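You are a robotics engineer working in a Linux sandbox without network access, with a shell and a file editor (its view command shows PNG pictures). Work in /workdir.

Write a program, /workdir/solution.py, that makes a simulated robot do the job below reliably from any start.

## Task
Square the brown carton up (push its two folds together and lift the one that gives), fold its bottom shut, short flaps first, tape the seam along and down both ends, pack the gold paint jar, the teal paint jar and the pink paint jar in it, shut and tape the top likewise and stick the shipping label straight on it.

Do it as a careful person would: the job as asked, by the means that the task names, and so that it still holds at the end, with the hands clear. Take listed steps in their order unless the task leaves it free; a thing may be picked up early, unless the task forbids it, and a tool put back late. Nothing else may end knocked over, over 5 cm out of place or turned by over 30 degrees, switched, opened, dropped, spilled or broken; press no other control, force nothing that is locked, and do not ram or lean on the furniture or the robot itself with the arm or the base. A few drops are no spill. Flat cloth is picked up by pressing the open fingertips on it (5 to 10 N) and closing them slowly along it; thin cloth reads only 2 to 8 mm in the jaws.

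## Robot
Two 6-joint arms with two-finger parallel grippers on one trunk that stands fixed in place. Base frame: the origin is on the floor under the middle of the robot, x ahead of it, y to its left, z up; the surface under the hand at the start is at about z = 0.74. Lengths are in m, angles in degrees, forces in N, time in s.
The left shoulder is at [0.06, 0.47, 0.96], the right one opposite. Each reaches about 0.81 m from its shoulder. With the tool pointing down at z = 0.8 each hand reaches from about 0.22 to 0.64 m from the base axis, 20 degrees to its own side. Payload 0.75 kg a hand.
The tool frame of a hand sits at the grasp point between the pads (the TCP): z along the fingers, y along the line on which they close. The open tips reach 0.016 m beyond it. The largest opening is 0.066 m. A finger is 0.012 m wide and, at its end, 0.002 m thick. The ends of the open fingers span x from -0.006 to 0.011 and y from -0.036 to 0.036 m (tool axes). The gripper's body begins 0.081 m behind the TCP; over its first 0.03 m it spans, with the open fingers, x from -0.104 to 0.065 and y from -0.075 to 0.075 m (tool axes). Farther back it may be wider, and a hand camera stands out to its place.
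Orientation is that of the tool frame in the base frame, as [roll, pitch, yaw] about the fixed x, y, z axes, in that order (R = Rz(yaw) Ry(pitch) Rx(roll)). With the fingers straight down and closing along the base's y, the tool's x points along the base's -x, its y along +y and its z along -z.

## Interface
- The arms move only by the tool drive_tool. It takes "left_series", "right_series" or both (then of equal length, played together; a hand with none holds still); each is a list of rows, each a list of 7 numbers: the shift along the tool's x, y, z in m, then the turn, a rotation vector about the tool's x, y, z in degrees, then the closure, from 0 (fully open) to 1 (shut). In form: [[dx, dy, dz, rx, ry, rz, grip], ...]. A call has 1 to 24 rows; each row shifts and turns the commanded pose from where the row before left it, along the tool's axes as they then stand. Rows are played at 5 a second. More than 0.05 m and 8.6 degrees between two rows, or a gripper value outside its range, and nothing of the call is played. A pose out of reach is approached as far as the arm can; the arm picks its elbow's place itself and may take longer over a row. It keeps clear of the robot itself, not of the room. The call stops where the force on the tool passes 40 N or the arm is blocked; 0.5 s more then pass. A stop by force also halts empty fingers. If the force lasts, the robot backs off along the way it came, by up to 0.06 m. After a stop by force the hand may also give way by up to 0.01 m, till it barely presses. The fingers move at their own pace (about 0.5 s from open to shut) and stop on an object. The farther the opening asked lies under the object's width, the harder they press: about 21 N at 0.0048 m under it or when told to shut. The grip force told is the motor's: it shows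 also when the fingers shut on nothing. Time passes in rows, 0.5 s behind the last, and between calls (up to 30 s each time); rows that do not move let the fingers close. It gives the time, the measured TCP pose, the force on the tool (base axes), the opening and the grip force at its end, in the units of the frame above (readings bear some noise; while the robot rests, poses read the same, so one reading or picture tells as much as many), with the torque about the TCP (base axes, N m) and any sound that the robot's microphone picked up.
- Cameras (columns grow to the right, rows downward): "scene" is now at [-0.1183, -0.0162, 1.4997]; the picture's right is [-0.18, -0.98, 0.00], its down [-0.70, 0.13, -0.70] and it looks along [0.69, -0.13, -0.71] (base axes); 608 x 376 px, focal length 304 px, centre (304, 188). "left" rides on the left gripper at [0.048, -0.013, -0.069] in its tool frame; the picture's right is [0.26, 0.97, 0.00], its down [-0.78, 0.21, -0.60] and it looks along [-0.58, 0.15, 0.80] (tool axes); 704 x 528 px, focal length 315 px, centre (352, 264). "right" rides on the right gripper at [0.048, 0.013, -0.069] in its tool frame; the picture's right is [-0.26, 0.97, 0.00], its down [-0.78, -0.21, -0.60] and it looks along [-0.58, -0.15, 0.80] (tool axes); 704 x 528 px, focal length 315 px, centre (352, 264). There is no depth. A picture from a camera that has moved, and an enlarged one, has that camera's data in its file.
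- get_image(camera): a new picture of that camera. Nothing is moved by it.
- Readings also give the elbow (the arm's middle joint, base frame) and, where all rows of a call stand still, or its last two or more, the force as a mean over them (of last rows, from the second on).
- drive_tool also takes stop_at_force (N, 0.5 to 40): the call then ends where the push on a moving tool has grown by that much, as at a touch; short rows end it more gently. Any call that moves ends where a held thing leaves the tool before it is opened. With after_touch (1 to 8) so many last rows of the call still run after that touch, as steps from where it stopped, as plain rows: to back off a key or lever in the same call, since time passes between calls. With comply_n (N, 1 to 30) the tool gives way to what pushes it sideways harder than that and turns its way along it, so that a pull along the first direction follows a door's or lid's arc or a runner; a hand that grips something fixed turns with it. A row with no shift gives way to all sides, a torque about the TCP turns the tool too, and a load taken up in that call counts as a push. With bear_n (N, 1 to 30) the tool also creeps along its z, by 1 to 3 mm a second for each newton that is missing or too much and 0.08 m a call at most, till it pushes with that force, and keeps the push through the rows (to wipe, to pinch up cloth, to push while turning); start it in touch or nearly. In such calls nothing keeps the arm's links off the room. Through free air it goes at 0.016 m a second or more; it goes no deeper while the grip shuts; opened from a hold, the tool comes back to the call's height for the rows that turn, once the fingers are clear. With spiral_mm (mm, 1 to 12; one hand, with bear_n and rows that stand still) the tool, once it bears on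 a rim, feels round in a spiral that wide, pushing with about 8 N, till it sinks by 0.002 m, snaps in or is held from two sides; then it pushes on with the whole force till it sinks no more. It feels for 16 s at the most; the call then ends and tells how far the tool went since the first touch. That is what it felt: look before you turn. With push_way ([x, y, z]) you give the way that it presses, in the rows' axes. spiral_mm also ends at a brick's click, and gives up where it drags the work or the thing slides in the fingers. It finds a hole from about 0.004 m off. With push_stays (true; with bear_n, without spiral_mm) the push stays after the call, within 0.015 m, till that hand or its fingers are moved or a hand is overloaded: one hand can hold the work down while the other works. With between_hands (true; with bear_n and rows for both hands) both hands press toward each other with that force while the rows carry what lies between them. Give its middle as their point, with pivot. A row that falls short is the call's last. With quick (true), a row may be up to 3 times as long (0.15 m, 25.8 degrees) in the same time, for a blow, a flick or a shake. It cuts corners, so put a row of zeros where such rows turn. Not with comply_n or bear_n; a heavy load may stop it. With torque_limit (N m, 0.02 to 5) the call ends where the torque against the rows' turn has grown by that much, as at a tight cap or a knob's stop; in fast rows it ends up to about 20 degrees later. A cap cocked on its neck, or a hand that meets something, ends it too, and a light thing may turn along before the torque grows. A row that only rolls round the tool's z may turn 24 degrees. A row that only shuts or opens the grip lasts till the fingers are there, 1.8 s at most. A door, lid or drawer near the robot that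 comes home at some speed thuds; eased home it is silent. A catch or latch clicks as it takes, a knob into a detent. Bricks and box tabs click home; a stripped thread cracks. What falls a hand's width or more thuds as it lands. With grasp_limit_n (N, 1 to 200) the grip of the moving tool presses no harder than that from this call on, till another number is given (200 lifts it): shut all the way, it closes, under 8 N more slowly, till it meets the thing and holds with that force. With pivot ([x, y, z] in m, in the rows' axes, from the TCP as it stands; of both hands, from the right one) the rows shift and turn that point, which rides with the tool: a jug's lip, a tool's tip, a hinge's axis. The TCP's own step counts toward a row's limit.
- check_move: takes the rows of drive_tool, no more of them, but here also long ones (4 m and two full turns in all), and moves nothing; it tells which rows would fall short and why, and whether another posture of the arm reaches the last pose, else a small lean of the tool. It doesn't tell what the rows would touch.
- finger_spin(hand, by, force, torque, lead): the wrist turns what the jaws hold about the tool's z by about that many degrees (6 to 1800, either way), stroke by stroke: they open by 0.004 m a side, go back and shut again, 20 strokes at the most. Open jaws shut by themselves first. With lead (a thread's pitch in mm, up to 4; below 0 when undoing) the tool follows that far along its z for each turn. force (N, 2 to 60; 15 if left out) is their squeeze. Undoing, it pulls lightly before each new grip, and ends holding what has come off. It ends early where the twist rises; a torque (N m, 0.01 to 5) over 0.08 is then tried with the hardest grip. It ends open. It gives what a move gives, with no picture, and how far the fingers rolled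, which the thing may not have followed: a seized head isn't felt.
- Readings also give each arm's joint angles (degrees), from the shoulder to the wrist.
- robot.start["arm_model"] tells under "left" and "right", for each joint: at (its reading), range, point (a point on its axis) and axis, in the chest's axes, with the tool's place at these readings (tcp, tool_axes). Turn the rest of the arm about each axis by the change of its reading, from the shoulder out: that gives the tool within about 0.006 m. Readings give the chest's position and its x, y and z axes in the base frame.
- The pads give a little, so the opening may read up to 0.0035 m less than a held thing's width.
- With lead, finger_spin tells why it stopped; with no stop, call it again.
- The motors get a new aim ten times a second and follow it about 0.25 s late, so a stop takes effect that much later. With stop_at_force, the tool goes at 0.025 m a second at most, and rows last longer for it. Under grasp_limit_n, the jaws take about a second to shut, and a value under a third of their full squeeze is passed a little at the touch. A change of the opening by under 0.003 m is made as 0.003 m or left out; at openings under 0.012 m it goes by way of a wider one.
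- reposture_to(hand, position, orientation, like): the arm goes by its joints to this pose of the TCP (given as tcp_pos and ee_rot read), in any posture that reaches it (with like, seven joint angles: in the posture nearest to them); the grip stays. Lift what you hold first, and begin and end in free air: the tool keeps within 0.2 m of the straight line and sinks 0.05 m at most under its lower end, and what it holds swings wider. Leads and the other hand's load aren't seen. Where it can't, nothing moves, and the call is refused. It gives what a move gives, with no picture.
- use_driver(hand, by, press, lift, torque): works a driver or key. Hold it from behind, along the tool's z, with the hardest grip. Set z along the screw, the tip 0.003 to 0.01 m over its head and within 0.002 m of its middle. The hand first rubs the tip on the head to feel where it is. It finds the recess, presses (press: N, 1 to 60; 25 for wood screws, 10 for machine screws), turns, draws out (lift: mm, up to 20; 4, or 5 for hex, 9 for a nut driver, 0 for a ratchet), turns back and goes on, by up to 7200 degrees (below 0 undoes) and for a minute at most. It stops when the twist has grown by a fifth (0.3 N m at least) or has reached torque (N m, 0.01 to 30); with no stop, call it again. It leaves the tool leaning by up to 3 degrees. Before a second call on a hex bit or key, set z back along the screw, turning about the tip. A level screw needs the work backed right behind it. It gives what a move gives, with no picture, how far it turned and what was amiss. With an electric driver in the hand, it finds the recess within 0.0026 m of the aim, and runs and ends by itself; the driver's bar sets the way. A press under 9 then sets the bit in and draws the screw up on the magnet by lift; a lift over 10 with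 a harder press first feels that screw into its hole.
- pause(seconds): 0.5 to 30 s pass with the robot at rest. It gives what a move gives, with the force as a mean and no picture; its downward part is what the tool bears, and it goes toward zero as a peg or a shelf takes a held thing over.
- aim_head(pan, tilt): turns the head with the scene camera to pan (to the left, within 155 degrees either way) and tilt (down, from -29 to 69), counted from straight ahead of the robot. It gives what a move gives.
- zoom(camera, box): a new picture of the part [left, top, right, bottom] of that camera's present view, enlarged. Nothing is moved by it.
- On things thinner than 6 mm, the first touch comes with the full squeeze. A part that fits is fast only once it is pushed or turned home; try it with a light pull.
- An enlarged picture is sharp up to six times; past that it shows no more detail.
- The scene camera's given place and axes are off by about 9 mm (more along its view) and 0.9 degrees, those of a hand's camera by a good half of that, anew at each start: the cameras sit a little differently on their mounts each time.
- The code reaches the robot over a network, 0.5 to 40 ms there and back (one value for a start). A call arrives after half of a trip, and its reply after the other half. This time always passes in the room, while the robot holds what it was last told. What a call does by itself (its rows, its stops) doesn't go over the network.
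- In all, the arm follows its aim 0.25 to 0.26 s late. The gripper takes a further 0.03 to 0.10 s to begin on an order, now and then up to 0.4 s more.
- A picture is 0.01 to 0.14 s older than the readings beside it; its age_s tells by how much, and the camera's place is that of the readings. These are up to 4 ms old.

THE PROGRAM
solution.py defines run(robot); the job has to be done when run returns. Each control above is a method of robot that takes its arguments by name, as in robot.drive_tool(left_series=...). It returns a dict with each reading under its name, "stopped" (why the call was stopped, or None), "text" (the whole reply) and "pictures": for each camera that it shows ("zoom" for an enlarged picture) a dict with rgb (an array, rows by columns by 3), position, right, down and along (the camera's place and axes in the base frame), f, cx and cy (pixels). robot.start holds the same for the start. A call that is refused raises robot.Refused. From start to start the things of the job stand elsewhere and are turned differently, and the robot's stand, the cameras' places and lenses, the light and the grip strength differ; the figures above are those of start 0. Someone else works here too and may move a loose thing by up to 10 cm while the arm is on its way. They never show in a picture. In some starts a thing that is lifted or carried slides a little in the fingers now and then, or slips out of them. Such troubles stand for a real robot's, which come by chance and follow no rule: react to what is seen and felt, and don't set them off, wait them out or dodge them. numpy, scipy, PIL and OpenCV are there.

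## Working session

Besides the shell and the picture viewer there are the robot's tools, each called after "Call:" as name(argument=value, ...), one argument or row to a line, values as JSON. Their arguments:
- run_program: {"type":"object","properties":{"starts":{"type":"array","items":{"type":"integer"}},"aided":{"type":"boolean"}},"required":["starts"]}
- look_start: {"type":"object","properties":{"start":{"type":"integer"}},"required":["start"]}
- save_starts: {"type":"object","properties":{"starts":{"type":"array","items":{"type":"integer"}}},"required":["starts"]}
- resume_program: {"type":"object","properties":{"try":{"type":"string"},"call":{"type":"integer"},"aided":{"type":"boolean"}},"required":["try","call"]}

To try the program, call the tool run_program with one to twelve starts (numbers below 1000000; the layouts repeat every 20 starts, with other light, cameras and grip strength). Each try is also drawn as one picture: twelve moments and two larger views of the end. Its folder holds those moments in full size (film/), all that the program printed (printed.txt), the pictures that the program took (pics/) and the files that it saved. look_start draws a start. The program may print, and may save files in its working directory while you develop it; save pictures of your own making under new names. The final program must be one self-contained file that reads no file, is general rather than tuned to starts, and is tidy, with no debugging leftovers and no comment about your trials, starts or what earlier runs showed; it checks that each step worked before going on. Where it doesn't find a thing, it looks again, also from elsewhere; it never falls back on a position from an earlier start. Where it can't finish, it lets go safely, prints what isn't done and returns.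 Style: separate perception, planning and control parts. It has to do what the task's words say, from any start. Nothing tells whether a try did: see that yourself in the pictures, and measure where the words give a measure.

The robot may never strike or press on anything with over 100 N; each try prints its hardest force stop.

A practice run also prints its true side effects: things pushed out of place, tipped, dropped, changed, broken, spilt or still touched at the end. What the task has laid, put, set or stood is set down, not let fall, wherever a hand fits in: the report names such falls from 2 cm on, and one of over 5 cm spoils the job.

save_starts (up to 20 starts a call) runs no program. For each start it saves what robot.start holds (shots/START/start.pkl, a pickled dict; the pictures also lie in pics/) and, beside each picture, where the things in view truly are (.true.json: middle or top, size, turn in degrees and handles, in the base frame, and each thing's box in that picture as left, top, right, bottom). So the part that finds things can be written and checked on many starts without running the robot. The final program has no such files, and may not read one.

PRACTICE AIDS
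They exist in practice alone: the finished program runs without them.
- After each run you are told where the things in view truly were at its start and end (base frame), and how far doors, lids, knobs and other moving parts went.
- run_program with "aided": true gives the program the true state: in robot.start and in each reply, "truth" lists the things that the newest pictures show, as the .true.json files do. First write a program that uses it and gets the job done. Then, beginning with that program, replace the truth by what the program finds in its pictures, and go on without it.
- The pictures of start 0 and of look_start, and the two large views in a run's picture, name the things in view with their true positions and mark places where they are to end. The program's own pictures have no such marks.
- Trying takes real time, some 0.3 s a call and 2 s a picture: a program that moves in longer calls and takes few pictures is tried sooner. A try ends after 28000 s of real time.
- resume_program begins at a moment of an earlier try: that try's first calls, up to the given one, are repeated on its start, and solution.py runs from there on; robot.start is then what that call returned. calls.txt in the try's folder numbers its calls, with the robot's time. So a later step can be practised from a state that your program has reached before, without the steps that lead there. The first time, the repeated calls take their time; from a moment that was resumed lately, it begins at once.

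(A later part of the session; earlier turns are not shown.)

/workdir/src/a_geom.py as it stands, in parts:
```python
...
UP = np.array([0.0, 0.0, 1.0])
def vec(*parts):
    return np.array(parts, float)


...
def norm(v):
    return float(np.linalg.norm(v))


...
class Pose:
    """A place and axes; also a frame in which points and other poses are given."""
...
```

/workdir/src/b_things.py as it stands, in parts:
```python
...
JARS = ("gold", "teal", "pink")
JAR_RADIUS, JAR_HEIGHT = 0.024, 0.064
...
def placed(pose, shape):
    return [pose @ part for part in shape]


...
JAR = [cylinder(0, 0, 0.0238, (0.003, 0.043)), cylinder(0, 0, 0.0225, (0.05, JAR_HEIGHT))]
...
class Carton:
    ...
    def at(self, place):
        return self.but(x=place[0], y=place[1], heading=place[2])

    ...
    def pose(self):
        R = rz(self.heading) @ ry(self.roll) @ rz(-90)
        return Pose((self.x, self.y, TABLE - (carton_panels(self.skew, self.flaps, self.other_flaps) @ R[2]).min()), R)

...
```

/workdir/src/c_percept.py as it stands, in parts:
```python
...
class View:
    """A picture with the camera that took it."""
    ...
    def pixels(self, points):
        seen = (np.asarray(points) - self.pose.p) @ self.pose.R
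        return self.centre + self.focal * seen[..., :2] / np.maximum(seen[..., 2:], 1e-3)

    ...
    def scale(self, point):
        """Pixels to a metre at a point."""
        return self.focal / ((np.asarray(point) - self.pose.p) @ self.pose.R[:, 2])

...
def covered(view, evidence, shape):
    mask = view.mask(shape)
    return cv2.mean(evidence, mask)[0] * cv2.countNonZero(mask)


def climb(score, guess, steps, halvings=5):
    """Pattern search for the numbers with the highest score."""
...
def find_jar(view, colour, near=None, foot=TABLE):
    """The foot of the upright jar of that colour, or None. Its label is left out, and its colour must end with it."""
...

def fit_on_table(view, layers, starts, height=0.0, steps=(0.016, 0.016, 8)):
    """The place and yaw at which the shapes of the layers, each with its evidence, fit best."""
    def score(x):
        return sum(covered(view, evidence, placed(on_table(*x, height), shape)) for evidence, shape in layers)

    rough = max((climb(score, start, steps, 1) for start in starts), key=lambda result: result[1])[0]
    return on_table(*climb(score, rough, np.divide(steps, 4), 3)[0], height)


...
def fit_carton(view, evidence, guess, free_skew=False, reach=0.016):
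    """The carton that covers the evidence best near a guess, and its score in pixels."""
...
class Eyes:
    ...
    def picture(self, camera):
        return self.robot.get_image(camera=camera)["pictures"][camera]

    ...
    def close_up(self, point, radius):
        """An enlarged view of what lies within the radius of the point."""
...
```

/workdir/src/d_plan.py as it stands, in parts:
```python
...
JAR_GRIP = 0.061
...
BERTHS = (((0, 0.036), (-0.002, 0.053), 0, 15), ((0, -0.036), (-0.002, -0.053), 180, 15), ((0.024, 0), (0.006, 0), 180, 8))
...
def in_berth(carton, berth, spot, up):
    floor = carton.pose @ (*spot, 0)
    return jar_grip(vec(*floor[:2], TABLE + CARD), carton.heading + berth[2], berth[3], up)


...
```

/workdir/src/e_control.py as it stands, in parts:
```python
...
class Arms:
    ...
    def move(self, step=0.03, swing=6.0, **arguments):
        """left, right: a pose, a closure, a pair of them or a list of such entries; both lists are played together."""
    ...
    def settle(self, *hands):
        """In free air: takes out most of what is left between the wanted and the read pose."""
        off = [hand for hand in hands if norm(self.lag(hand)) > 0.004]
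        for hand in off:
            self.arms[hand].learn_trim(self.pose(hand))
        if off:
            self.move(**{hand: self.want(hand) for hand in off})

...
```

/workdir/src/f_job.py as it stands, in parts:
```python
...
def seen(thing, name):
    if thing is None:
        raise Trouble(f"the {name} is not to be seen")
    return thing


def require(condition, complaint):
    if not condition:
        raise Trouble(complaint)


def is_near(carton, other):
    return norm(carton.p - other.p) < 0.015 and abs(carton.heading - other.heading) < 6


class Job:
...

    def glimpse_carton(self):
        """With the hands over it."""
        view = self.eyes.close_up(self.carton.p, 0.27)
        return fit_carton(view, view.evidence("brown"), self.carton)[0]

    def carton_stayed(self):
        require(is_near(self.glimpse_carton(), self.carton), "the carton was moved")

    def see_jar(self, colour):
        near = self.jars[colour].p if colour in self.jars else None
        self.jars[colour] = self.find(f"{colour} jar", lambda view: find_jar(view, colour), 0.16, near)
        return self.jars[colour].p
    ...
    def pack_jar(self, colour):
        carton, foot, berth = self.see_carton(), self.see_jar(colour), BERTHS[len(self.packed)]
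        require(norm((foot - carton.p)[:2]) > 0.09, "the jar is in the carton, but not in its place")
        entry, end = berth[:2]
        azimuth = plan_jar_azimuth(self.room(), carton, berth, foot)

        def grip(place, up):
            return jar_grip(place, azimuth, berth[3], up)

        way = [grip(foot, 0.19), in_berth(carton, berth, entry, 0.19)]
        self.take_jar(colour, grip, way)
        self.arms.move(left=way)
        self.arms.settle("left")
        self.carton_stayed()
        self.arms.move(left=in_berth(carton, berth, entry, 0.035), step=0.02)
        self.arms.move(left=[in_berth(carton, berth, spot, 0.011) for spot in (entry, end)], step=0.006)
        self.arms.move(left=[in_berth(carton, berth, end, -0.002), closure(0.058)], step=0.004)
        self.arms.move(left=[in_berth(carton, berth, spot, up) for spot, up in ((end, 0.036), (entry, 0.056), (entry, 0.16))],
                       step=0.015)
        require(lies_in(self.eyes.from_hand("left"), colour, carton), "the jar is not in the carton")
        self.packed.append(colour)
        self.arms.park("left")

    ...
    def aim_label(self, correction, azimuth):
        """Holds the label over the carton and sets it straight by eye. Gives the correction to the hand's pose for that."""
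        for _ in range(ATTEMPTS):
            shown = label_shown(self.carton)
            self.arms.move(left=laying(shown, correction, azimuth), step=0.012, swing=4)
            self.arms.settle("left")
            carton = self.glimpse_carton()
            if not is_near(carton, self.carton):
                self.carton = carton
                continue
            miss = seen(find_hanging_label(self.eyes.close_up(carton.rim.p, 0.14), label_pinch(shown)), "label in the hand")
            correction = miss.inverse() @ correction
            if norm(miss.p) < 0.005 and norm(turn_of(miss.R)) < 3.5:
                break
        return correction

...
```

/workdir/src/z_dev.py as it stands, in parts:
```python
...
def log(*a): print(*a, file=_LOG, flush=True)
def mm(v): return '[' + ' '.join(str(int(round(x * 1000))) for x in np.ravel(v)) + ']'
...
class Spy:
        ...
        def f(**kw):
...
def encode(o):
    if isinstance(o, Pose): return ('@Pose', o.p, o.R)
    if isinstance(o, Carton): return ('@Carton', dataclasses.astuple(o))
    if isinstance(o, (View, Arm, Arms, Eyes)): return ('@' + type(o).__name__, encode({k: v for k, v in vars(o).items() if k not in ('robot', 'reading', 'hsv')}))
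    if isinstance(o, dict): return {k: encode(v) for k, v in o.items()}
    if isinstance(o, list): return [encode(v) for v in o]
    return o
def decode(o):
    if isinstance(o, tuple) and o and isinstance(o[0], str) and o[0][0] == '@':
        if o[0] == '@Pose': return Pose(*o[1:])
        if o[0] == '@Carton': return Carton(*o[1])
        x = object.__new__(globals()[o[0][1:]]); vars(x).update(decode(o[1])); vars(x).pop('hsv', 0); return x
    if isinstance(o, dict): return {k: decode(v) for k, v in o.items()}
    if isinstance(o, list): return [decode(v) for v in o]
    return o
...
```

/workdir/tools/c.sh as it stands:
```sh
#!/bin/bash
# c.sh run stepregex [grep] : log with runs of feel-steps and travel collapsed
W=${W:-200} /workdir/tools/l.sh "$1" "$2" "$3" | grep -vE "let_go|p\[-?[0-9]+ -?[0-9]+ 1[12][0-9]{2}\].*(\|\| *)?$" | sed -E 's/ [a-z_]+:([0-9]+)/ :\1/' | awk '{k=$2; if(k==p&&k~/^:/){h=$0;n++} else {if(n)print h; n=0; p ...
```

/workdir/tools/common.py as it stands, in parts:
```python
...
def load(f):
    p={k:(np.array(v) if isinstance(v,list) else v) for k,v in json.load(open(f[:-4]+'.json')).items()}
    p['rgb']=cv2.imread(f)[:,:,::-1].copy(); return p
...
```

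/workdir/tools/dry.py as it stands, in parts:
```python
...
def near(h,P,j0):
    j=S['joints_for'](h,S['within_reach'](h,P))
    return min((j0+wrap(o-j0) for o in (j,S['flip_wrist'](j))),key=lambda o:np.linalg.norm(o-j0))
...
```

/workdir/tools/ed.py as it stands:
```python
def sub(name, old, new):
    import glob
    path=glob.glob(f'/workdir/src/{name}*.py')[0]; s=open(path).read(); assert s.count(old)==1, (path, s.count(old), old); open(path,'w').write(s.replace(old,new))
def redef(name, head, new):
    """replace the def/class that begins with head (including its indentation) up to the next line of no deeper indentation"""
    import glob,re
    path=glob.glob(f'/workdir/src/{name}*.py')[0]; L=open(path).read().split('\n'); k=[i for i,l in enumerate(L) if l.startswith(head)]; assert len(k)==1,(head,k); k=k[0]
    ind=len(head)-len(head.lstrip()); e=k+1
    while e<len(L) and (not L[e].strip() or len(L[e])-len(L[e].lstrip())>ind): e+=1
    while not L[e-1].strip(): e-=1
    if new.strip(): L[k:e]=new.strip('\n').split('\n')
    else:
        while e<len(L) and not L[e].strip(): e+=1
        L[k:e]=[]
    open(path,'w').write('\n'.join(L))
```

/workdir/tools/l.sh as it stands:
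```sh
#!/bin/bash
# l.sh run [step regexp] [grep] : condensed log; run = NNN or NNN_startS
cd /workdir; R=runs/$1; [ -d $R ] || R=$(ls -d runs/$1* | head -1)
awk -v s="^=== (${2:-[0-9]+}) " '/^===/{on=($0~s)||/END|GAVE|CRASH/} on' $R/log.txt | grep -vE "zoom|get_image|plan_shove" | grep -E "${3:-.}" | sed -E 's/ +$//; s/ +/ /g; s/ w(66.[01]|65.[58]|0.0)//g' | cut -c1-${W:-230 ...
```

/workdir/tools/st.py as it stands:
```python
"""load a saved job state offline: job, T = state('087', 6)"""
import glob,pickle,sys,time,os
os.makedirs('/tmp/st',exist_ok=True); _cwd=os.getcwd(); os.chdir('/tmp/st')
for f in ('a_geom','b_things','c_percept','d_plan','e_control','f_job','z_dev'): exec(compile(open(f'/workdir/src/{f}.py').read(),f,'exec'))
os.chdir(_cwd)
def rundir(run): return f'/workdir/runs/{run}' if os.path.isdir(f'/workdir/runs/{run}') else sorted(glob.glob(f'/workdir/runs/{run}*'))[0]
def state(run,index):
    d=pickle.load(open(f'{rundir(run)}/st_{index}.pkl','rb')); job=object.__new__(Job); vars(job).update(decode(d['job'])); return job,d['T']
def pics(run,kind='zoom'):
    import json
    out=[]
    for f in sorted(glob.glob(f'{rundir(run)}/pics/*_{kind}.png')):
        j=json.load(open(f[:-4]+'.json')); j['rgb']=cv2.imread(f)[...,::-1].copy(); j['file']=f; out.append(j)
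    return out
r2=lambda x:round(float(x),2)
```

```bash
cd /workdir && cat > /tmp/jh.py <<'EOF'
exec(open('tools/st.py').read())
import re
data=[]; ims=[]
for r in sorted(glob.glob('runs/108*')+glob.glob('runs/104*')):
    r=r[5:]
    if not os.path.exists(f'runs/{r}/st_14.pkl'): continue
    job,T=state(r,11); L=open(f'runs/{r}/log.txt').read().split('\n'); hist=pickle.load(open(f'runs/{r}/truth.pkl','rb')); files=sorted(glob.glob(f'runs/{r}/pics/*_zoom.png'))
    zi=-1; step=0
    for k,l in enumerate(L):
        if l.startswith('==='): step=int(l.split()[1]) if l.split()[1].isdigit() else 99
        if 'zoom scene' in l:
            zi+=1
            if step in (11,12,13) and 'glimpse_carton' in l:
                colour=JARS[step-11]; n=int(l.split()[0][1:])
                c=[x for x in L[:k] if 'saw carton' in x][-1]; m=re.search(r'\[(-?\d+) (-?\d+)\] h(-?[\d.]+)',c)
                carton=job.carton.at((int(m[1])/1000,int(m[2])/1000,float(m[3])))
                t=[h[colour+' paint jar'] for mm_,h in hist.items() if mm_<=n and colour+' paint jar' in h][-1]
                import json; f=files[zi]; P=json.load(open(f[:-4]+'.json')); P['rgb']=cv2.imread(f)[...,::-1].copy()
                data.append((r,step-11,encode(View(P,job.eyes.mount,job.eyes.grey)),encode(carton),t))
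pickle.dump(data,open('/tmp/jh.pkl','wb')); print(len(data))
EOF
python3 /tmp/jh.py; cat > /tmp/jh2.py <<'EOF'
exec(open('tools/st.py').read())
ims=[]
for r,k,v,c,t in pickle.load(open('/tmp/jh.pkl','rb')):
    v,c=decode(v),decode(c); b=BERTHS[k]; foot=in_berth(c,b,b[0],0.19).p-JAR_GRIP*UP; true=np.array(t['centre'])-0.032*UP
    j=find_jar(v,JARS[k],foot,foot[2])
    print(r,JARS[k],'true-exp',mm((true-foot)@c.pose.R),'est-true',None if j is None else mm((j.p-true)@c.pose.R))
    im=v.picture['rgb'][...,::-1].copy(); ims.append(im[:260,130:480])
cv2.imwrite('/tmp/m.png',np.vstack([np.hstack(ims[k:k+6]) for k in range(len(ims)-18,len(ims),6)]))
EOF
python3 /tmp/jh2.py
```

```text
69
104_start43 gold true-exp [-3 3 -2] est-true [-1 -12 2]
104_start43 teal true-exp [-2 -3 -7] est-true [0 -14 7]
104_start43 pink true-exp [-3 -3 -6] est-true [0 -13 6]
104_start44 gold true-exp [2 -3 -3] est-true [-2 -11 3]
104_start44 teal true-exp [3 -1 -2] est-true [-4 -9 2]
104_start44 pink true-exp [4 0 0] est-true [-6 -9 0]
104_start49 gold true-exp [0 5 3] est-true None
104_start49 teal true-exp [-1 1 -4] est-true [2 -8 4]
104_start49 pink true-exp [0 2 -3] est-true [1 -10 3]
104_start52 gold true-exp [0 -8 0] est-true [0 -5 0]
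104_start52 teal true-exp [-2 3 -1] est-true [0 -2 1]
104_start52 pink true-exp [-1 4 0] est-true [-1 -3 0]
104_start54 gold true-exp [-1 -9 -1] est-true [-2 -7 1]
104_start54 teal true-exp [-2 -1 6] est-true [0 0 -6]
104_start54 pink true-exp [-1 -5 2] est-true [-1 -4 -2]
104_start55 gold true-exp [3 4 -2] est-true None
104_start55 teal true-exp [4 -4 1] est-true [-1 -4 -1]
104_start55 pink true-exp [3 -3 -2] est-true [-1 -11 2]
104_start56 gold true-exp [-3 2 -6] est-true [0 -11 6]
104_start56 teal true-exp [-2 -3 -5] est-true [0 -8 5]
104_start56 pink true-exp [-1 -2 -6] est-true [-2 -10 6]
104_start57 gold true-exp [6 6 1] est-true None
104_start57 teal true-exp [4 -7 -1] est-true [0 -4 1]
104_start57 pink true-exp [4 -5 -1] est-true [-1 -8 1]
104_start59 gold true-exp [-2 0 -3] est-true [2 -11 3]
104_start59 teal true-exp [-1 5 -2] est-true [2 -7 2]
104_start59 pink true-exp [-1 6 -2] est-true [2 -10 2]
104_start60 gold true-exp [-6 5 3] est-true [3 -2 -3]
104_start60 teal true-exp [-6 8 -5] est-true [2 -9 5]
104_start60 pink true-exp [-5 11 -3] est-true [1 -9 3]
104_start62 gold true-exp [4 14 1] est-true None
104_start62 teal true-exp [2 3 -4] est-true [-2 -6 4]
104_start62 pink true-exp [3 -1 -5] est-true [-2 -9 5]
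108_start61 gold true-exp [2 1 -2] est-true [0 -6 2]
108_start61 teal true-exp [2 1 -3] est-true [0 -3 3]
108_start61 pink true-exp [3 2 -5] est-true [-1 -6 5]
108_start64 gold true-exp [-1 -2 -5] est-true [-6 -10 5]
108_start64 teal true-exp [-1 -5 -3] est-true [-5 -7 3]
108_start64 pink true-exp [1 -5 -2] est-true [-5 -7 2]
108_start65 gold true-exp [4 12 -1] est-true None
108_start65 teal true-exp [4 2 -4] est-true [1 -8 4]
108_start65 pink true-exp [4 0 -3] est-true [2 -10 3]
108_start66 gold true-exp [7 -2 -3] est-true None
108_start66 teal true-exp [6 -2 -2] est-true [1 -4 2]
108_start66 pink true-exp [4 -4 0] est-true [1 -5 0]
108_start67 gold true-exp [6 -16 -3] est-true [-2 -10 3]
108_start67 teal true-exp [5 -6 2] est-true [0 -4 -2]
108_start67 pink true-exp [5 -7 1] est-true [-1 -6 -1]
108_start68 gold true-exp [9 -2 0] est-true [1 -6 0]
108_start68 teal true-exp [6 -1 -1] est-true [-1 -5 1]
108_start68 pink true-exp [7 -1 -2] est-true [-1 -9 2]
108_start70 gold true-exp [10 -6 0] est-true [-3 -9 0]
108_start70 teal true-exp [8 8 -3] est-true [-3 -10 3]
108_start70 pink true-exp [9 6 -4] est-true [-5 -29 4]
108_start71 gold true-exp [-6 0 -4] est-true [2 -12 4]
108_start71 teal true-exp [-6 4 -2] est-true [0 -7 2]
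108_start71 pink true-exp [-5 4 -4] est-true [0 -9 4]
108_start73 gold true-exp [3 -17 0] est-true [-1 -6 0]
108_start73 teal true-exp [5 8 2] est-true [0 -2 -2]
108_start73 pink true-exp [4 6 1] est-true [0 -3 -1]
108_start75 gold true-exp [5 6 -3] est-true None
108_start75 teal true-exp [5 -9 1] est-true [0 0 -1]
108_start75 pink true-exp [4 -12 -1] est-true [0 -2 1]
108_start78 gold true-exp [4 -2 -1] est-true [0 -9 1]
108_start78 teal true-exp [1 7 -1] est-true [0 -8 1]
108_start78 pink true-exp [2 5 -2] est-true [-2 -15 2]
108_start80 gold true-exp [-7 1 2] est-true [3 -8 -2]
108_start80 teal true-exp [-7 11 -5] est-true [3 -15 5]
108_start80 pink true-exp [-6 12 -5] est-true None
```

View /tmp/m.png

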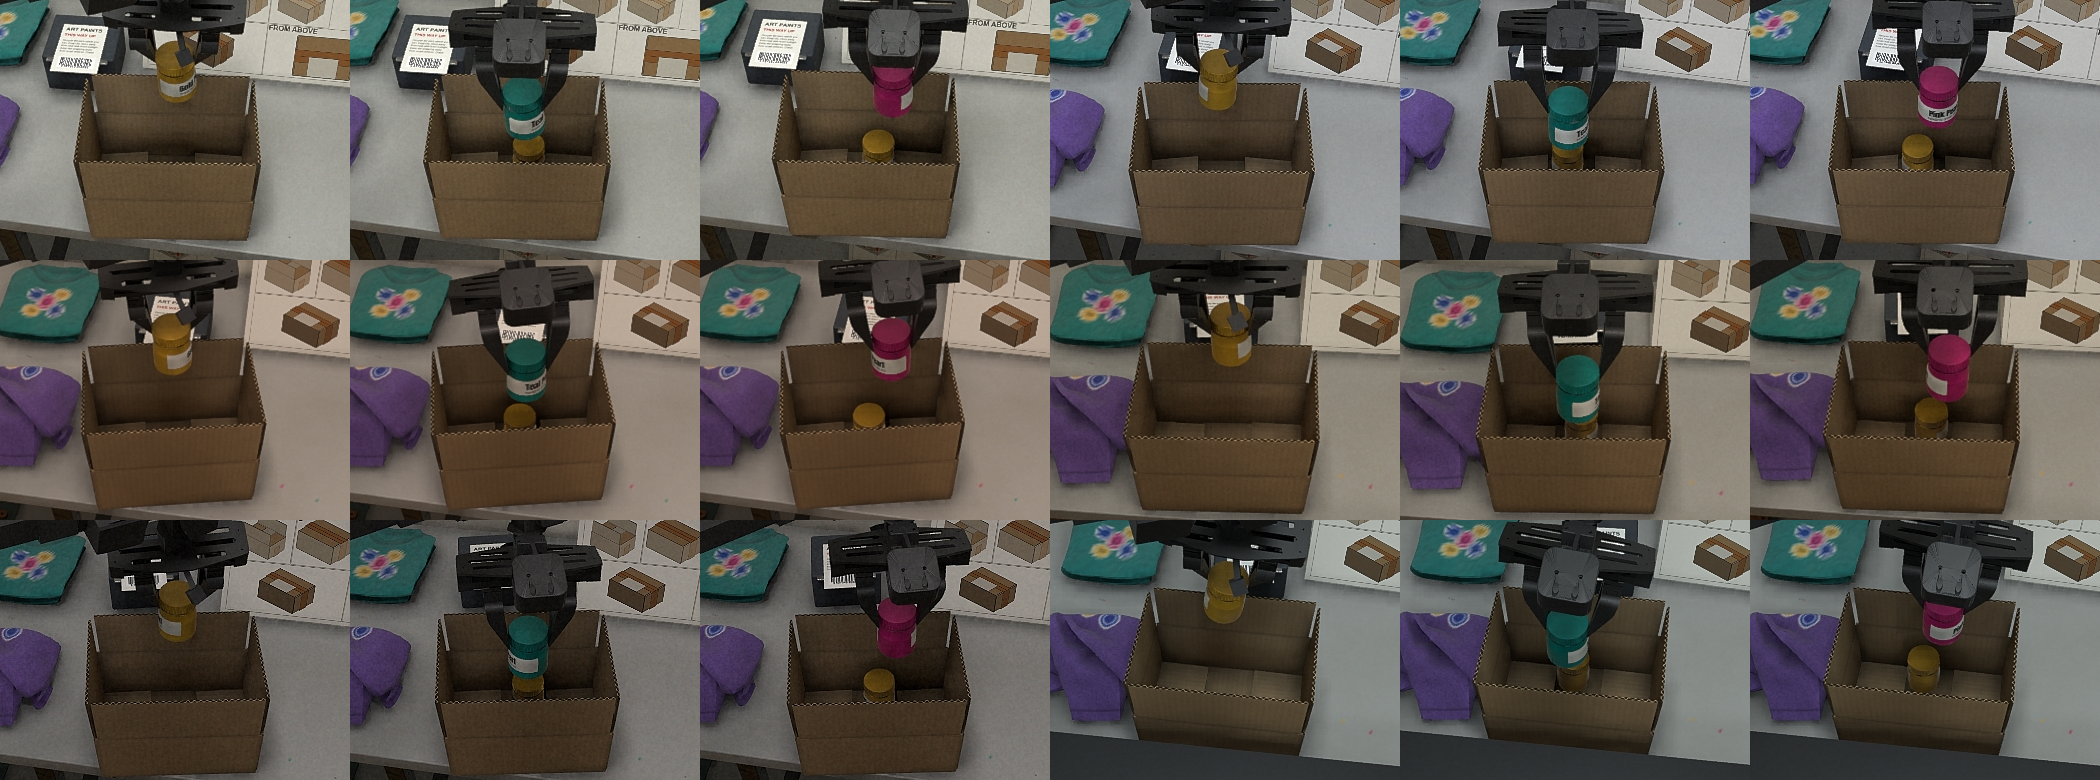

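```bash
cd /workdir && python3 - <<'EOF'
exec(open('tools/ed.py').read())
sub('c_','''def fit_on_table(''','''def find_carried_jar(view, colour, near):
    """The foot of the jar that hangs in a hand, on the level of the point near which it is; or None."""
    evidence = np.maximum(view.evidence(colour), view.colour("white") - 1)
    place, score = climb(lambda x: covered(view, evidence, placed(Pose((*x, near[2])), JAR)), near[:2], (0.008, 0.008), 4)
    return vec(*place, near[2]) if score > (JAR_RADIUS * view.scale(near)) ** 2 else None


def fit_on_table(''')
EOF
cat > /tmp/jh2.py <<'EOF'
exec(open('tools/st.py').read())
E=[];T_=[]
for r,k,v,c,t in pickle.load(open('/tmp/jh.pkl','rb')):
    v,c=decode(v),decode(c); b=BERTHS[k]; foot=in_berth(c,b,b[0],0.19).p-(JAR_GRIP+.002)*UP; true=np.array(t['centre'])-0.032*UP
    j=find_carried_jar(v,JARS[k],foot)
    if j is None: print(r,k,None); continue
    E.append((k,*((j-true)@c.pose.R*1000))); T_.append((k,*((true-foot)@c.pose.R*1000)))
E=np.array(E);T_=np.array(T_)
for k in range(3):
    e=E[E[:,0]==k,1:]; t=T_[T_[:,0]==k,1:]; print(k,'est err mean',e.mean(0).round(1),'sd',e.std(0).round(1),'range',e.min(0).round(),e.max(0).round(),'| raw sd',t.std(0).round(1))
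EOF
python3 /tmp/jh2.py
```

```text
104_start49 0 None
104_start57 0 None
108_start80 2 None
0 est err mean [ 0.1  4.4 -0.9] sd [ 2.5 14.6  2.2] range [-5. -8. -5.] [ 7. 38.  4.] | raw sd [4.8 7.5 2.2]
1 est err mean [ 0.8  3.6 -0.6] sd [ 2.5 10.6  2.8] range [ -4. -10.  -8.] [10. 29.  5.] | raw sd [4.1 5.3 2.8]
2 est err mean [ 1.   1.8 -0.4] sd [ 3.3 11.2  2.2] range [-4. -9. -4.] [12. 33.  4.] | raw sd [3.6 5.3 2.2]
```

```bash
cd /workdir && cat > /tmp/jh3.py <<'EOF'
exec(open('tools/st.py').read())
ims=[]
for r,k,v,c,t in pickle.load(open('/tmp/jh.pkl','rb')):
    v,c=decode(v),decode(c); b=BERTHS[k]; foot=in_berth(c,b,b[0],0.19).p-(JAR_GRIP+.002)*UP; true=np.array(t['centre'])-0.032*UP
    j=find_carried_jar(v,JARS[k],foot)
    if j is None or norm(j-true)>.012:
        im=v.picture['rgb'][...,::-1].copy(); ev=np.maximum(v.evidence(JARS[k]),v.colour('white')-1); e=cv2.cvtColor(np.uint8(127+127*ev),cv2.COLOR_GRAY2BGR)
        for p,col in ((true,(0,255,0)),(j,(0,0,255))):
            if p is not None:
                for part in placed(Pose(p),JAR): 
                    for a in (im,e): cv2.polylines(a,[cv2.convexHull(np.int32(v.pixels(part)))],True,col,1)
        x,y=np.int32(v.pixels(true+.03*UP)); y=max(y,55)
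        ims.append(cv2.resize(np.hstack([a[y-55:y+55,x-40:x+40] for a in (im,e)]),None,fx=2,fy=2))
ims+= [ims[0]*0]*(-len(ims)%6)
cv2.imwrite('/tmp/m.png',np.vstack([np.hstack(ims[k:k+6]) for k in range(0,len(ims),6)]))
EOF
python3 /tmp/jh3.py
```

```text
(no output)
```

View /tmp/m.png

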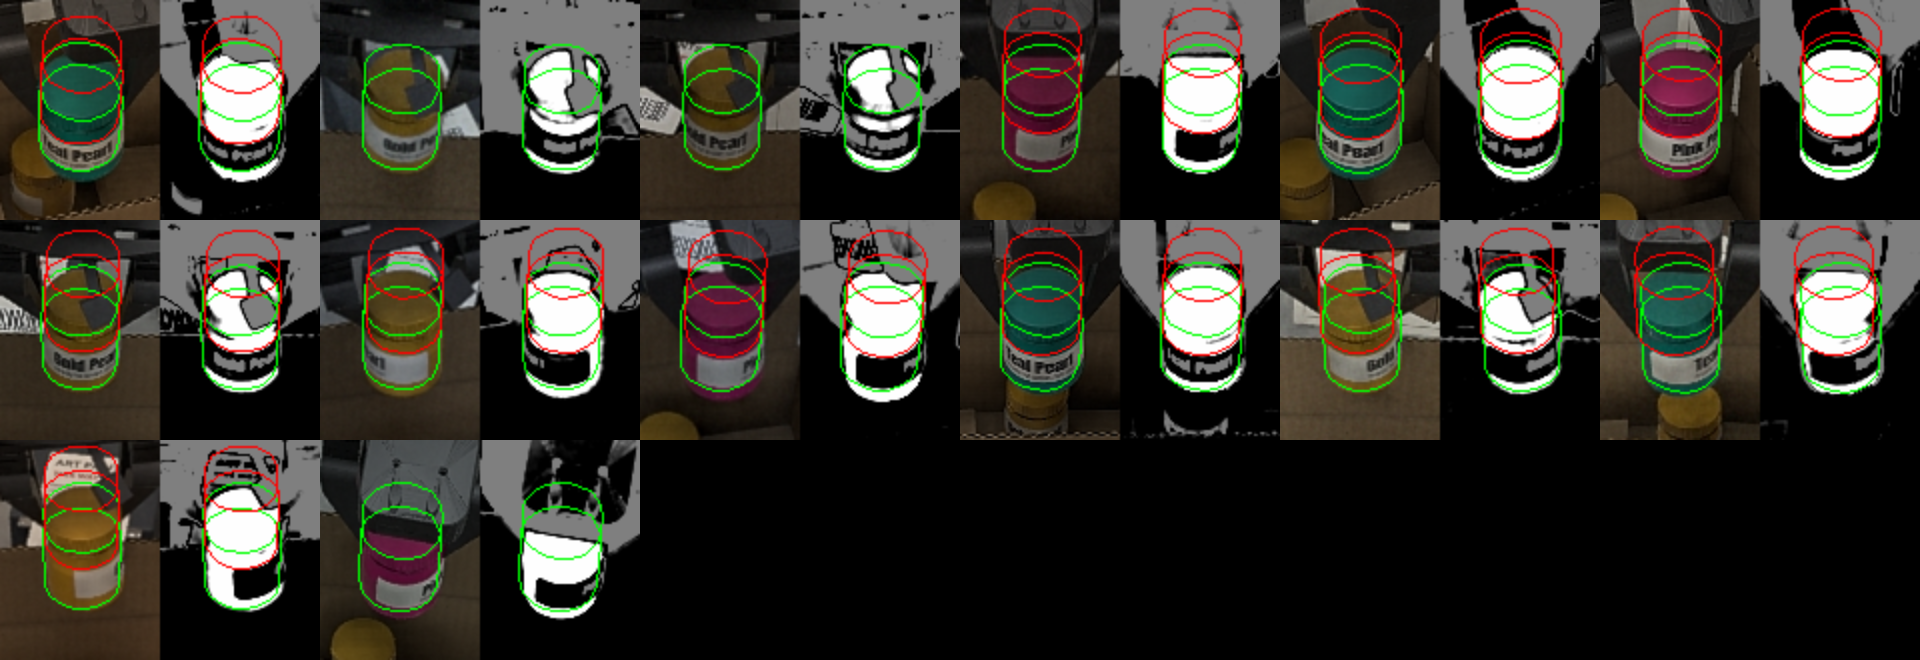

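```bash
cd /workdir && python3 - <<'EOF'
exec(open('tools/ed.py').read())
sub('c_','''evidence = np.maximum(view.evidence(colour), view.colour("white") - 1)
    place''','''evidence = view.colour(colour) - view.colour("card") * (1 - view.colour(colour))
    place''')
EOF
python3 /tmp/jh2.py
```

```text
0 est err mean [-0.2  3.9 -1.2] sd [ 2.3 13.7  2.3] range [-5. -8. -5.] [ 6. 36.  4.] | raw sd [4.6 7.3 2.3]
1 est err mean [ 0.1 -2.3 -0.6] sd [1.2 3.  2.8] range [ -4. -10.  -8.] [2. 4. 5.] | raw sd [4.1 5.3 2.8]
2 est err mean [-0.2 -3.  -0.2] sd [1.2 2.6 2.2] range [-3. -9. -4.] [2. 2. 4.] | raw sd [3.9 5.8 2.2]
```

```bash
cd /workdir && sed -i "s/ev=np.maximum(v.evidence(JARS\[k\]),v.colour('white')-1)/ev=v.colour(JARS[k])-v.colour('card')*(1-v.colour(JARS[k]))/; s/>.012/>.010/" /tmp/jh3.py && python3 /tmp/jh3.py
```

```text
(no output)
```

View /tmp/m.png

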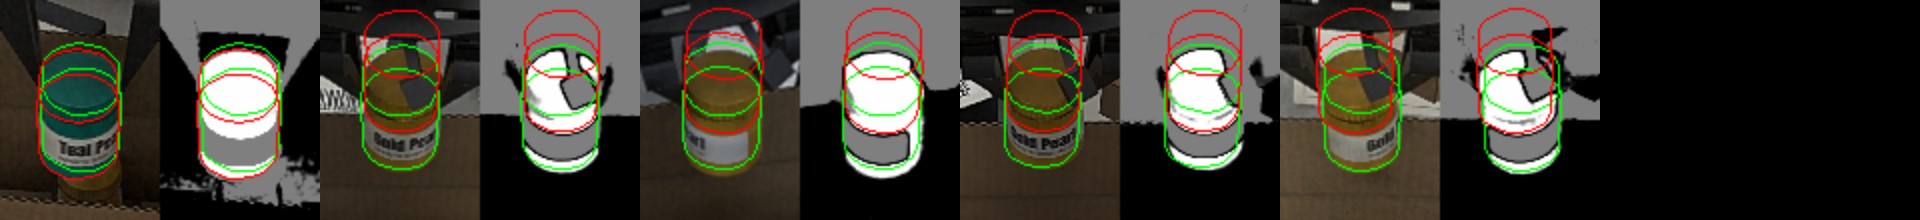

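```bash
cd /workdir && python3 - <<'EOF'
exec(open('tools/ed.py').read())
redef('c_','def find_carried_jar','''
def find_carried_jar(view, colour, near):
    """The foot of the jar that hangs in a hand, on the level of the point near which it is; or None."""
    evidence = view.colour(colour) - 0.2 * view.colour("card")
    fits = [climb(lambda x: covered(view, evidence, placed(Pose((*x, near[2])), JAR)), near[:2] + (ahead, 0), (0.008, 0.008), 4)
            for ahead in (-0.02, 0, 0.02)]
    place, score = max(fits, key=lambda result: result[1])
    return vec(*place, near[2]) if score > (JAR_RADIUS * view.scale(near)) ** 2 else None
''')
EOF
python3 /tmp/jh2.py; sed -i 's/JAR_GRIP+.002/JAR_GRIP+.004/' /tmp/jh2.py; python3 /tmp/jh2.py
```

```text
0 est err mean [-0.5 -2.4 -1.2] sd [1.5 3.6 2.3] range [-5. -8. -5.] [2. 5. 4.] | raw sd [4.6 7.3 2.3]
1 est err mean [ 0.  -2.4 -0.6] sd [1.4 3.  2.8] range [ -4. -10.  -8.] [2. 4. 5.] | raw sd [4.1 5.3 2.8]
2 est err mean [-0.2 -3.  -0.2] sd [1.2 2.7 2.2] range [-3. -9. -4.] [2. 2. 4.] | raw sd [3.9 5.8 2.2]
0 est err mean [-0.4 -0.5 -3.2] sd [1.4 3.6 2.3] range [-3. -6. -7.] [2. 6. 2.] | raw sd [4.6 7.3 2.3]
1 est err mean [ 0.1 -0.5 -2.6] sd [1.1 3.2 2.8] range [ -3.  -9. -10.] [2. 5. 3.] | raw sd [4.1 5.3 2.8]
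2 est err mean [ 0.  -1.4 -2.2] sd [1.2 2.8 2.2] range [-3. -7. -6.] [2. 4. 2.] | raw sd [3.9 5.8 2.2]
```

```bash
cd /workdir && python3 - <<'EOF'
exec(open('tools/ed.py').read())
sub('f_','''        self.arms.settle("left")
        self.carton_stayed()
        self.arms.move(left=in_berth(carton, berth, entry, 0.035), step=0.02)
''','''        self.arms.settle("left")
        hanging = way[-1].p - (JAR_GRIP + 0.004) * UP
        miss = seen(find_carried_jar(self.carton_stayed(), colour, hanging), "jar in the hand") - hanging
        aim = carton.at(carton.place - 0.85 * miss)
        self.arms.move(left=[in_berth(aim, berth, entry, up) for up in (0.17, 0.035)], step=0.02)
''')
sub('f_','[in_berth(carton, berth, spot, 0.011) for','[in_berth(aim, berth, spot, 0.011) for')
sub('f_','[in_berth(carton, berth, end, -0.002),','[in_berth(aim, berth, end, -0.002),')
sub('f_','[in_berth(carton, berth, spot, up) for spot, up in ((end','[in_berth(aim, berth, spot, up) for spot, up in ((end')
redef('f_','    def glimpse_carton','''
    def glimpse_carton(self):
        """With the hands over it. Gives the view too."""
        view = self.eyes.close_up(self.carton.p, 0.27)
        return fit_carton(view, view.evidence("brown"), self.carton)[0], view
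''')
redef('f_','    def carton_stayed','''
    def carton_stayed(self):
        carton, view = self.glimpse_carton()
        require(is_near(carton, self.carton), "the carton was moved")
        return view
''')
sub('f_','            carton = self.glimpse_carton()\n','            carton, _ = self.glimpse_carton()\n')
EOF
tools/c.sh 108_start70 9 | cut -c1-200; tools/c.sh 108_start65 "16" "roll|SAYS|!!|taped|grip|tape_" | sed -E 's/\|r p\[[^]]*\] //; s/\|\| C[^r]*hrt[^s]*//' | cut -c1-150 | head -90
```

```text
=== 9 tip the carton on its side (after call 267, t=521.0, real 834)
>> saw carton [376 -88] h54.5 roll-180 sk0.0 fl0 ERR [-3 1 -1] h1.1 sk0.2
>> plan_hug C[408 -30]h8 {'left': np.float64(48.0), 'right': np.float64(42.0)} strain 0.07 (9s)
#272 :1833 |l p[244 -18 1054] e[0 -1 1] F[-1 15 -3] |r p[486 -244 1055] e[0 -2 -2] F[-13 -3 -3] || C[378 -89 864] hrt[53 -180 0] sk-0 bbf=91 fbf=91 lbf=98 rbf=98
#273 :1833 |l p[204 -35 949] e[-3 -1 0] F[0 -2 3] |r p[484 -230 947] e[1 0 -1] F[3 0 4]
#274 :1834 |l p[224 -47 869] e[-1 -1 0] F[-1 13 3] |r p[466 -217 866] e[1 -1 -1] F[12 2 -5]
#277 :1838 |l p[225 -48 869] e[-2 -1 0] F[0 12 4] |r p[465 -216 867] e[2 -1 -1] F[13 0 -5]
#287 :1838 |l p[236 -62 868] e[-8 -1 0] F[-8 16 5] |r p[454 -207 867] e[8 -5 0] F[19 -1 -5] || C[372 -85 865] hrt[54 -180 0] sk-0 bbf=91 fbf=91 lbf=98 rbf=98
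#288 :1840 |l p[236 -64 868] e[-10 -2 0] F[-9 19 4] |r p[454 -208 868] e[10 -7 1] F[20 -2 -5] || C[371 -86 865] hrt[54 -180 0] sk-0 bbf=91 fbf=91 lbf=98 rbf=98
#289 :1842 |l p[414 86 916] e[18 -4 42] r[-4 -3 1] F[-11 16 34] |r p[431 -167 878] e[2 -17 5] F[2 -22 14] || C[401 -43 818] hrt[7 -90 0] sk-0 bbf=91 fbf=91 lbf=97 rbf=97
#290 :1843 |l p[414 86 916] e[25 -55 42] r[-4 -3 1] F[-1 7 17] |r p[432 -167 878] e[-4 34 5] F[1 -1 1] || C[402 -43 818] hrt[7 -90 0] sk-0 bbf=91 fbf=91 lbf=97 rbf=97
#290 !! stopped in row 1 (left hand): the force on the tool passed its limit at 44 N (the readings are from after the stop); the commanded pose is now the measured one
>> SAYS Trying to tip the carton on its side: a hand met something.
>> saw carton [398 -42] h6.5 roll-90 sk0.0 fl0 ERR [-5 1 0] h0.2 sk0.2
=== 19 END (after call 611, t=1168.3, real 1856)
>> saw carton [375 -109] h52.4 roll0 sk0.0 fl0 ERR [-4 -1 1] h1.0 sk0.5
>> saw carton [371 -109] h53.5 roll0 sk0.0 fl90 ERR [-5 2 2] h1.1 sk0.5
#470 :1957 e[0 -1 -9] F[-14 -4 -8] w21.7 roller[253 48 33] lean0 side-3
#471 :1945 e[1 -1 -9] F[-18 -2 -10] w21.7 roller[165 -24 59] lean-21 side-12
>> saw grip [-190 33 -3] pitch39 roller [171 -27 49] ERR [1 1 -10] grip33.2
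#474 :1945 e[0 -2 -8] F[3 0 1] w21.7 roller[149 -2 -7] lean-26 side-3
>> saw grip [-189 33 1] pitch38 roller [154 0 -18] ERR [1 -2 -9] grip33.7
#477 :1945 e[0 -2 -11] F[17 2 -6] w21.7 roller[145 0 -18] lean-26 side-2
#479 :1945 e[6 -11 -7] F[18 -2 -6] w21.7 roller[126 2 -21] lean-23 side-0
#479 !! heard: rip
#480 :1945 e[5 -12 -6] r[-2 -2 0] F[8 -4 1] w22.0 roller[128 1 -38] lean-20 side-0
#482 :1945 e[1 -2 -10] F[0 0 -12] w21.7 roller[108 2 13] lean-24 side-1
#482 !! heard: rip
#483 :1945 e[-2 -1 -8] F[-14 -2 -6] w21.7 roller[127 1 21] lean-24 side-1
#484 :1945 e[-1 0 -8] F[13 5 -2] w21.7 roller[96 2 40] lean8 side-0
>> saw grip [-197 32 -1] pitch39 roller [99 2 30] ERR [-1 2 -9] grip32.6
#487 :1945 e[0 0 -7] F[0 -1 0] w21.7 roller[87 0 33] lean9 side-1
#489 :1945 e[2 1 0] F[4 2 7] w21.7 roller[82 4 14] lean8 side-1
#489 !! heard: rip
#490 :1945 e[2 1 4] F[5 2 10] w21.7 sk-0 bbf=90 btf=91 fbf=90 ftf=91 lbf=98 ltf=102 rbf=96 rtf=101 roller[81 8 12] lean8 side0
#491 :1945 e[2 -2 5] F[10 6 4] w21.7 roller[42 1 13] lean9 side-1
#491 !! heard: rip
#492 :1986 |l p[426 -34 890] e[1 0 -1] F[-13 11 0] sk-0 btf=91 fbf=90 ftf=91 lbf=98 ltf=102 rbf=96 rtf=101 roller[40 -1 13] lean9 side-1
#493 :1945 e[1 -1 5] F[8 7 2] w21.7 roller[9 0 13] lean9 side-1
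#493 !! heard: rip
#494 :1945 e[2 -1 4] F[6 6 0] w21.7 roller[-20 -1 13] lean10 side-1
#494 !! heard: rip
#495 :1989 |l p[407 -58 874] e[0 1 -1] F[3 -2 3] roller[-22 -2 13] lean9 side-1
#496 :1990 |l p[407 -58 872] e[0 1 -1] F[2 -1 4] roller[-22 -2 13] lean9 side-1
#504 :1990 |l p[406 -59 860] e[-1 0 4] F[-6 8 6] roller[-22 0 13] lean10 side-0
#505 :1991 |l p[407 -60 860] e[0 -1 8] F[1 0 10] roller[-22 0 13] lean10 side-0
#506 :1945 e[2 0 3] F[-1 -7 0] w21.7 roller[-53 0 13] lean10 side-1
#506 !! heard: rip
#507 :1945 e[2 -1 2] F[-1 -10 0] w21.7 roller[-80 1 13] lean11 side-0
#507 !! heard: rip
#508 :1945 e[-1 -1 -8] F[2 -13 -5] w21.7 roller[-129 -8 36] lean42 side-2
#509 :1945 e[0 -1 -9] F[3 -14 -2] w21.7 roller[-142 -7 23] lean65 side-1
>> saw grip [-198 29 -1] pitch40 roller [-134 2 9] ERR [2 4 -14] grip32.7
#512 :1945 e[0 -1 -9] F[0 1 0] w21.7 roller[-138 -6 -1] lean68 side-1
#514 :1945 e[-1 1 -6] F[-1 3 1] w21.7 roller[-106 4 14] lean73 side-1
#514 !! heard: rip
#515 :1945 e[0 1 0] r[-3 -1 1] F[-1 -1 6] w22.0 roller[-99 5 15] lean78 side-0
#519 :1945 e[0 0 -8] F[0 14 -1] w21.7 roller[-158 -8 66] lean16 side-3
#520 !! heard: snap
>> saw carton [372 -111] h53.1 roll0 sk0.0 fl90 ERR [-4 -1 1] h0.7 sk0.5
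>> is_taped False
>> SAYS Trying to shut and tape the top: the tape does not run along the seam and down the wall.
>> saw carton [373 -111] h52.8 roll0 sk0.0 fl90 ERR [-3 -1 1] h0.3 sk0.5
>> saw carton [373 -112] h53.9 roll0 sk0.0 fl90 ERR [-5 1 2] h1.2 sk0.5
#565 :1957 e[2 -3 -7] F[-15 -3 -8] w21.7 roller[258 48 34] lean1 side-3
#566 :1945 e[1 -2 -7] F[-19 -2 -10] w21.7 roller[167 -25 61] lean-21 side-13
>> saw grip [-189 32 0] pitch38 roller [172 -30 52] ERR [1 -1 -8] grip33.7
#569 :1945 e[0 -1 -7] F[2 0 0] w21.7 roller[148 3 -8] lean-26 side-1
>> saw grip [-190 34 1] pitch39 roller [153 5 -20] ERR [2 2 -10] grip32.8
#572 :1945 e[0 -2 -9] F[-2 -1 -3] w21.7 roller[145 -1 -15] lean-26 side-3
#574 :1945 e[5 -10 -6] F[19 0 -5] w21.7 roller[127 -2 -19] lean-22 side-2
#574 !! heard: rip
#575 :1945 e[6 -11 -4] F[7 -4 1] w22.0 roller[128 0 -35] lean-21 side-1
#577 :1945 e[0 -1 -9] F[0 0 -12] w21.7 roller[108 1 15] lean-25 side-2
#577 !! heard: rip
#578 :1945 e[0 -2 -6] F[-15 -1 -6] w21.7 roller[129 2 24] lean-25 side-2
#579 :1945 e[1 0 -7] F[12 6 0] w21.7 roller[96 -2 43] lean8 side-2
>> saw grip [-192 33 -1] pitch39 roller [99 -1 36] ERR [-2 -2 -5] grip32.8
#582 :1945 e[1 -1 -5] F[2 0 3] w21.7 roller[85 4 32] lean8 side-1
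#584 :1945 e[3 -1 3] F[6 2 10] w21.7 roller[83 7 13] lean8 side-0
#584 !! heard: rip
#585 :1945 e[4 -1 7] F[8 3 13] w21.7 roller[82 10 13] lean7 side0
#586 :1945 e[2 -2 9] F[8 5 4] w21.7 roller[40 3 13] lean8 side-1
#586 !! heard: rip
#587 :1986 |l p[426 -38 890] e[0 0 -1] F[-14 10 0] sk-0 btf=91 fbf=90 ftf=91 lbf=98 ltf=102 rbf=96 rtf=101 roller[38 1 13] lean8 side-1
#588 :1945 e[2 -2 9] F[9 7 4] w21.7 roller[9 1 13] lean8 side-1
#588 !! heard: rip
#589 :1945 e[1 -2 9] F[8 7 3] w21.7 roller[-22 -1 13] lean9 side-1
#589 !! heard: rip
#590 :1989 |l p[408 -61 875] e[0 1 -1] F[2 -2 4] roller[-22 -1 13] lean9 side-1
#591 :1990 |l p[408 -61 872] e[-1 1 -2] F[1 1 4] roller[-22 -1 13] lean9 side-1
#599 :1990 |l p[408 -62 860] e[-1 0 4] F[-7 10 8] roller[-23 -2 13] lean9 side-1
#600 :1991 |l p[408 -63 860] e[-1 -1 8] F[2 -1 10] sk-0 bbf=90 btf=91 fbf=90 ftf=91 lbf=98 ltf=102 rbf=96 rtf=101 roller[-23 -2 13] lean9 side-1
#601 :1945 e[3 -1 7] F[-3 -9 1] w21.7 roller[-51 0 13] lean10 side-1
#601 !! heard: rip
#602 :1945 e[3 -1 6] F[-2 -10 1] w21.7 roller[-80 0 13] lean10 side-1
#602 !! heard: rip
#603 :1945 e[-1 -2 -5] F[1 -12 -6] w21.7 roller[-126 -8 36] lean43 side-2
#604 :1945 e[0 -2 -7] F[3 -14 -3] w21.7 roller[-137 -7 22] lean65 side-1
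>> saw grip [-192 27 -2] pitch38 roller [-134 -4 13] ERR [-1 -3 -8] grip33.1
#607 :1945 e[-1 -3 -7] F[0 0 -1] w21.7 roller[-132 -2 -2] lean68 side0
#608 :1945 e[-11 1 -6] F[-8 13 -8] w21.7 sk-0 bbf=90 btf=91 fbf=90 ftf=91 lbf=98 ltf=102 rbf=96 rtf=101 roller[-125 3 -4] lean67 side1
#608 !! heard: rip
#609 :1945 e[-10 1 -5] F[-6 4 -1] w21.7 sk-0 bbf=90 btf=91 fbf=90 ftf=91 lbf=98 ltf=102 rbf=96 rtf=101 roller[-124 4 -21] lean68 side1
#609 !! heard: rip
```

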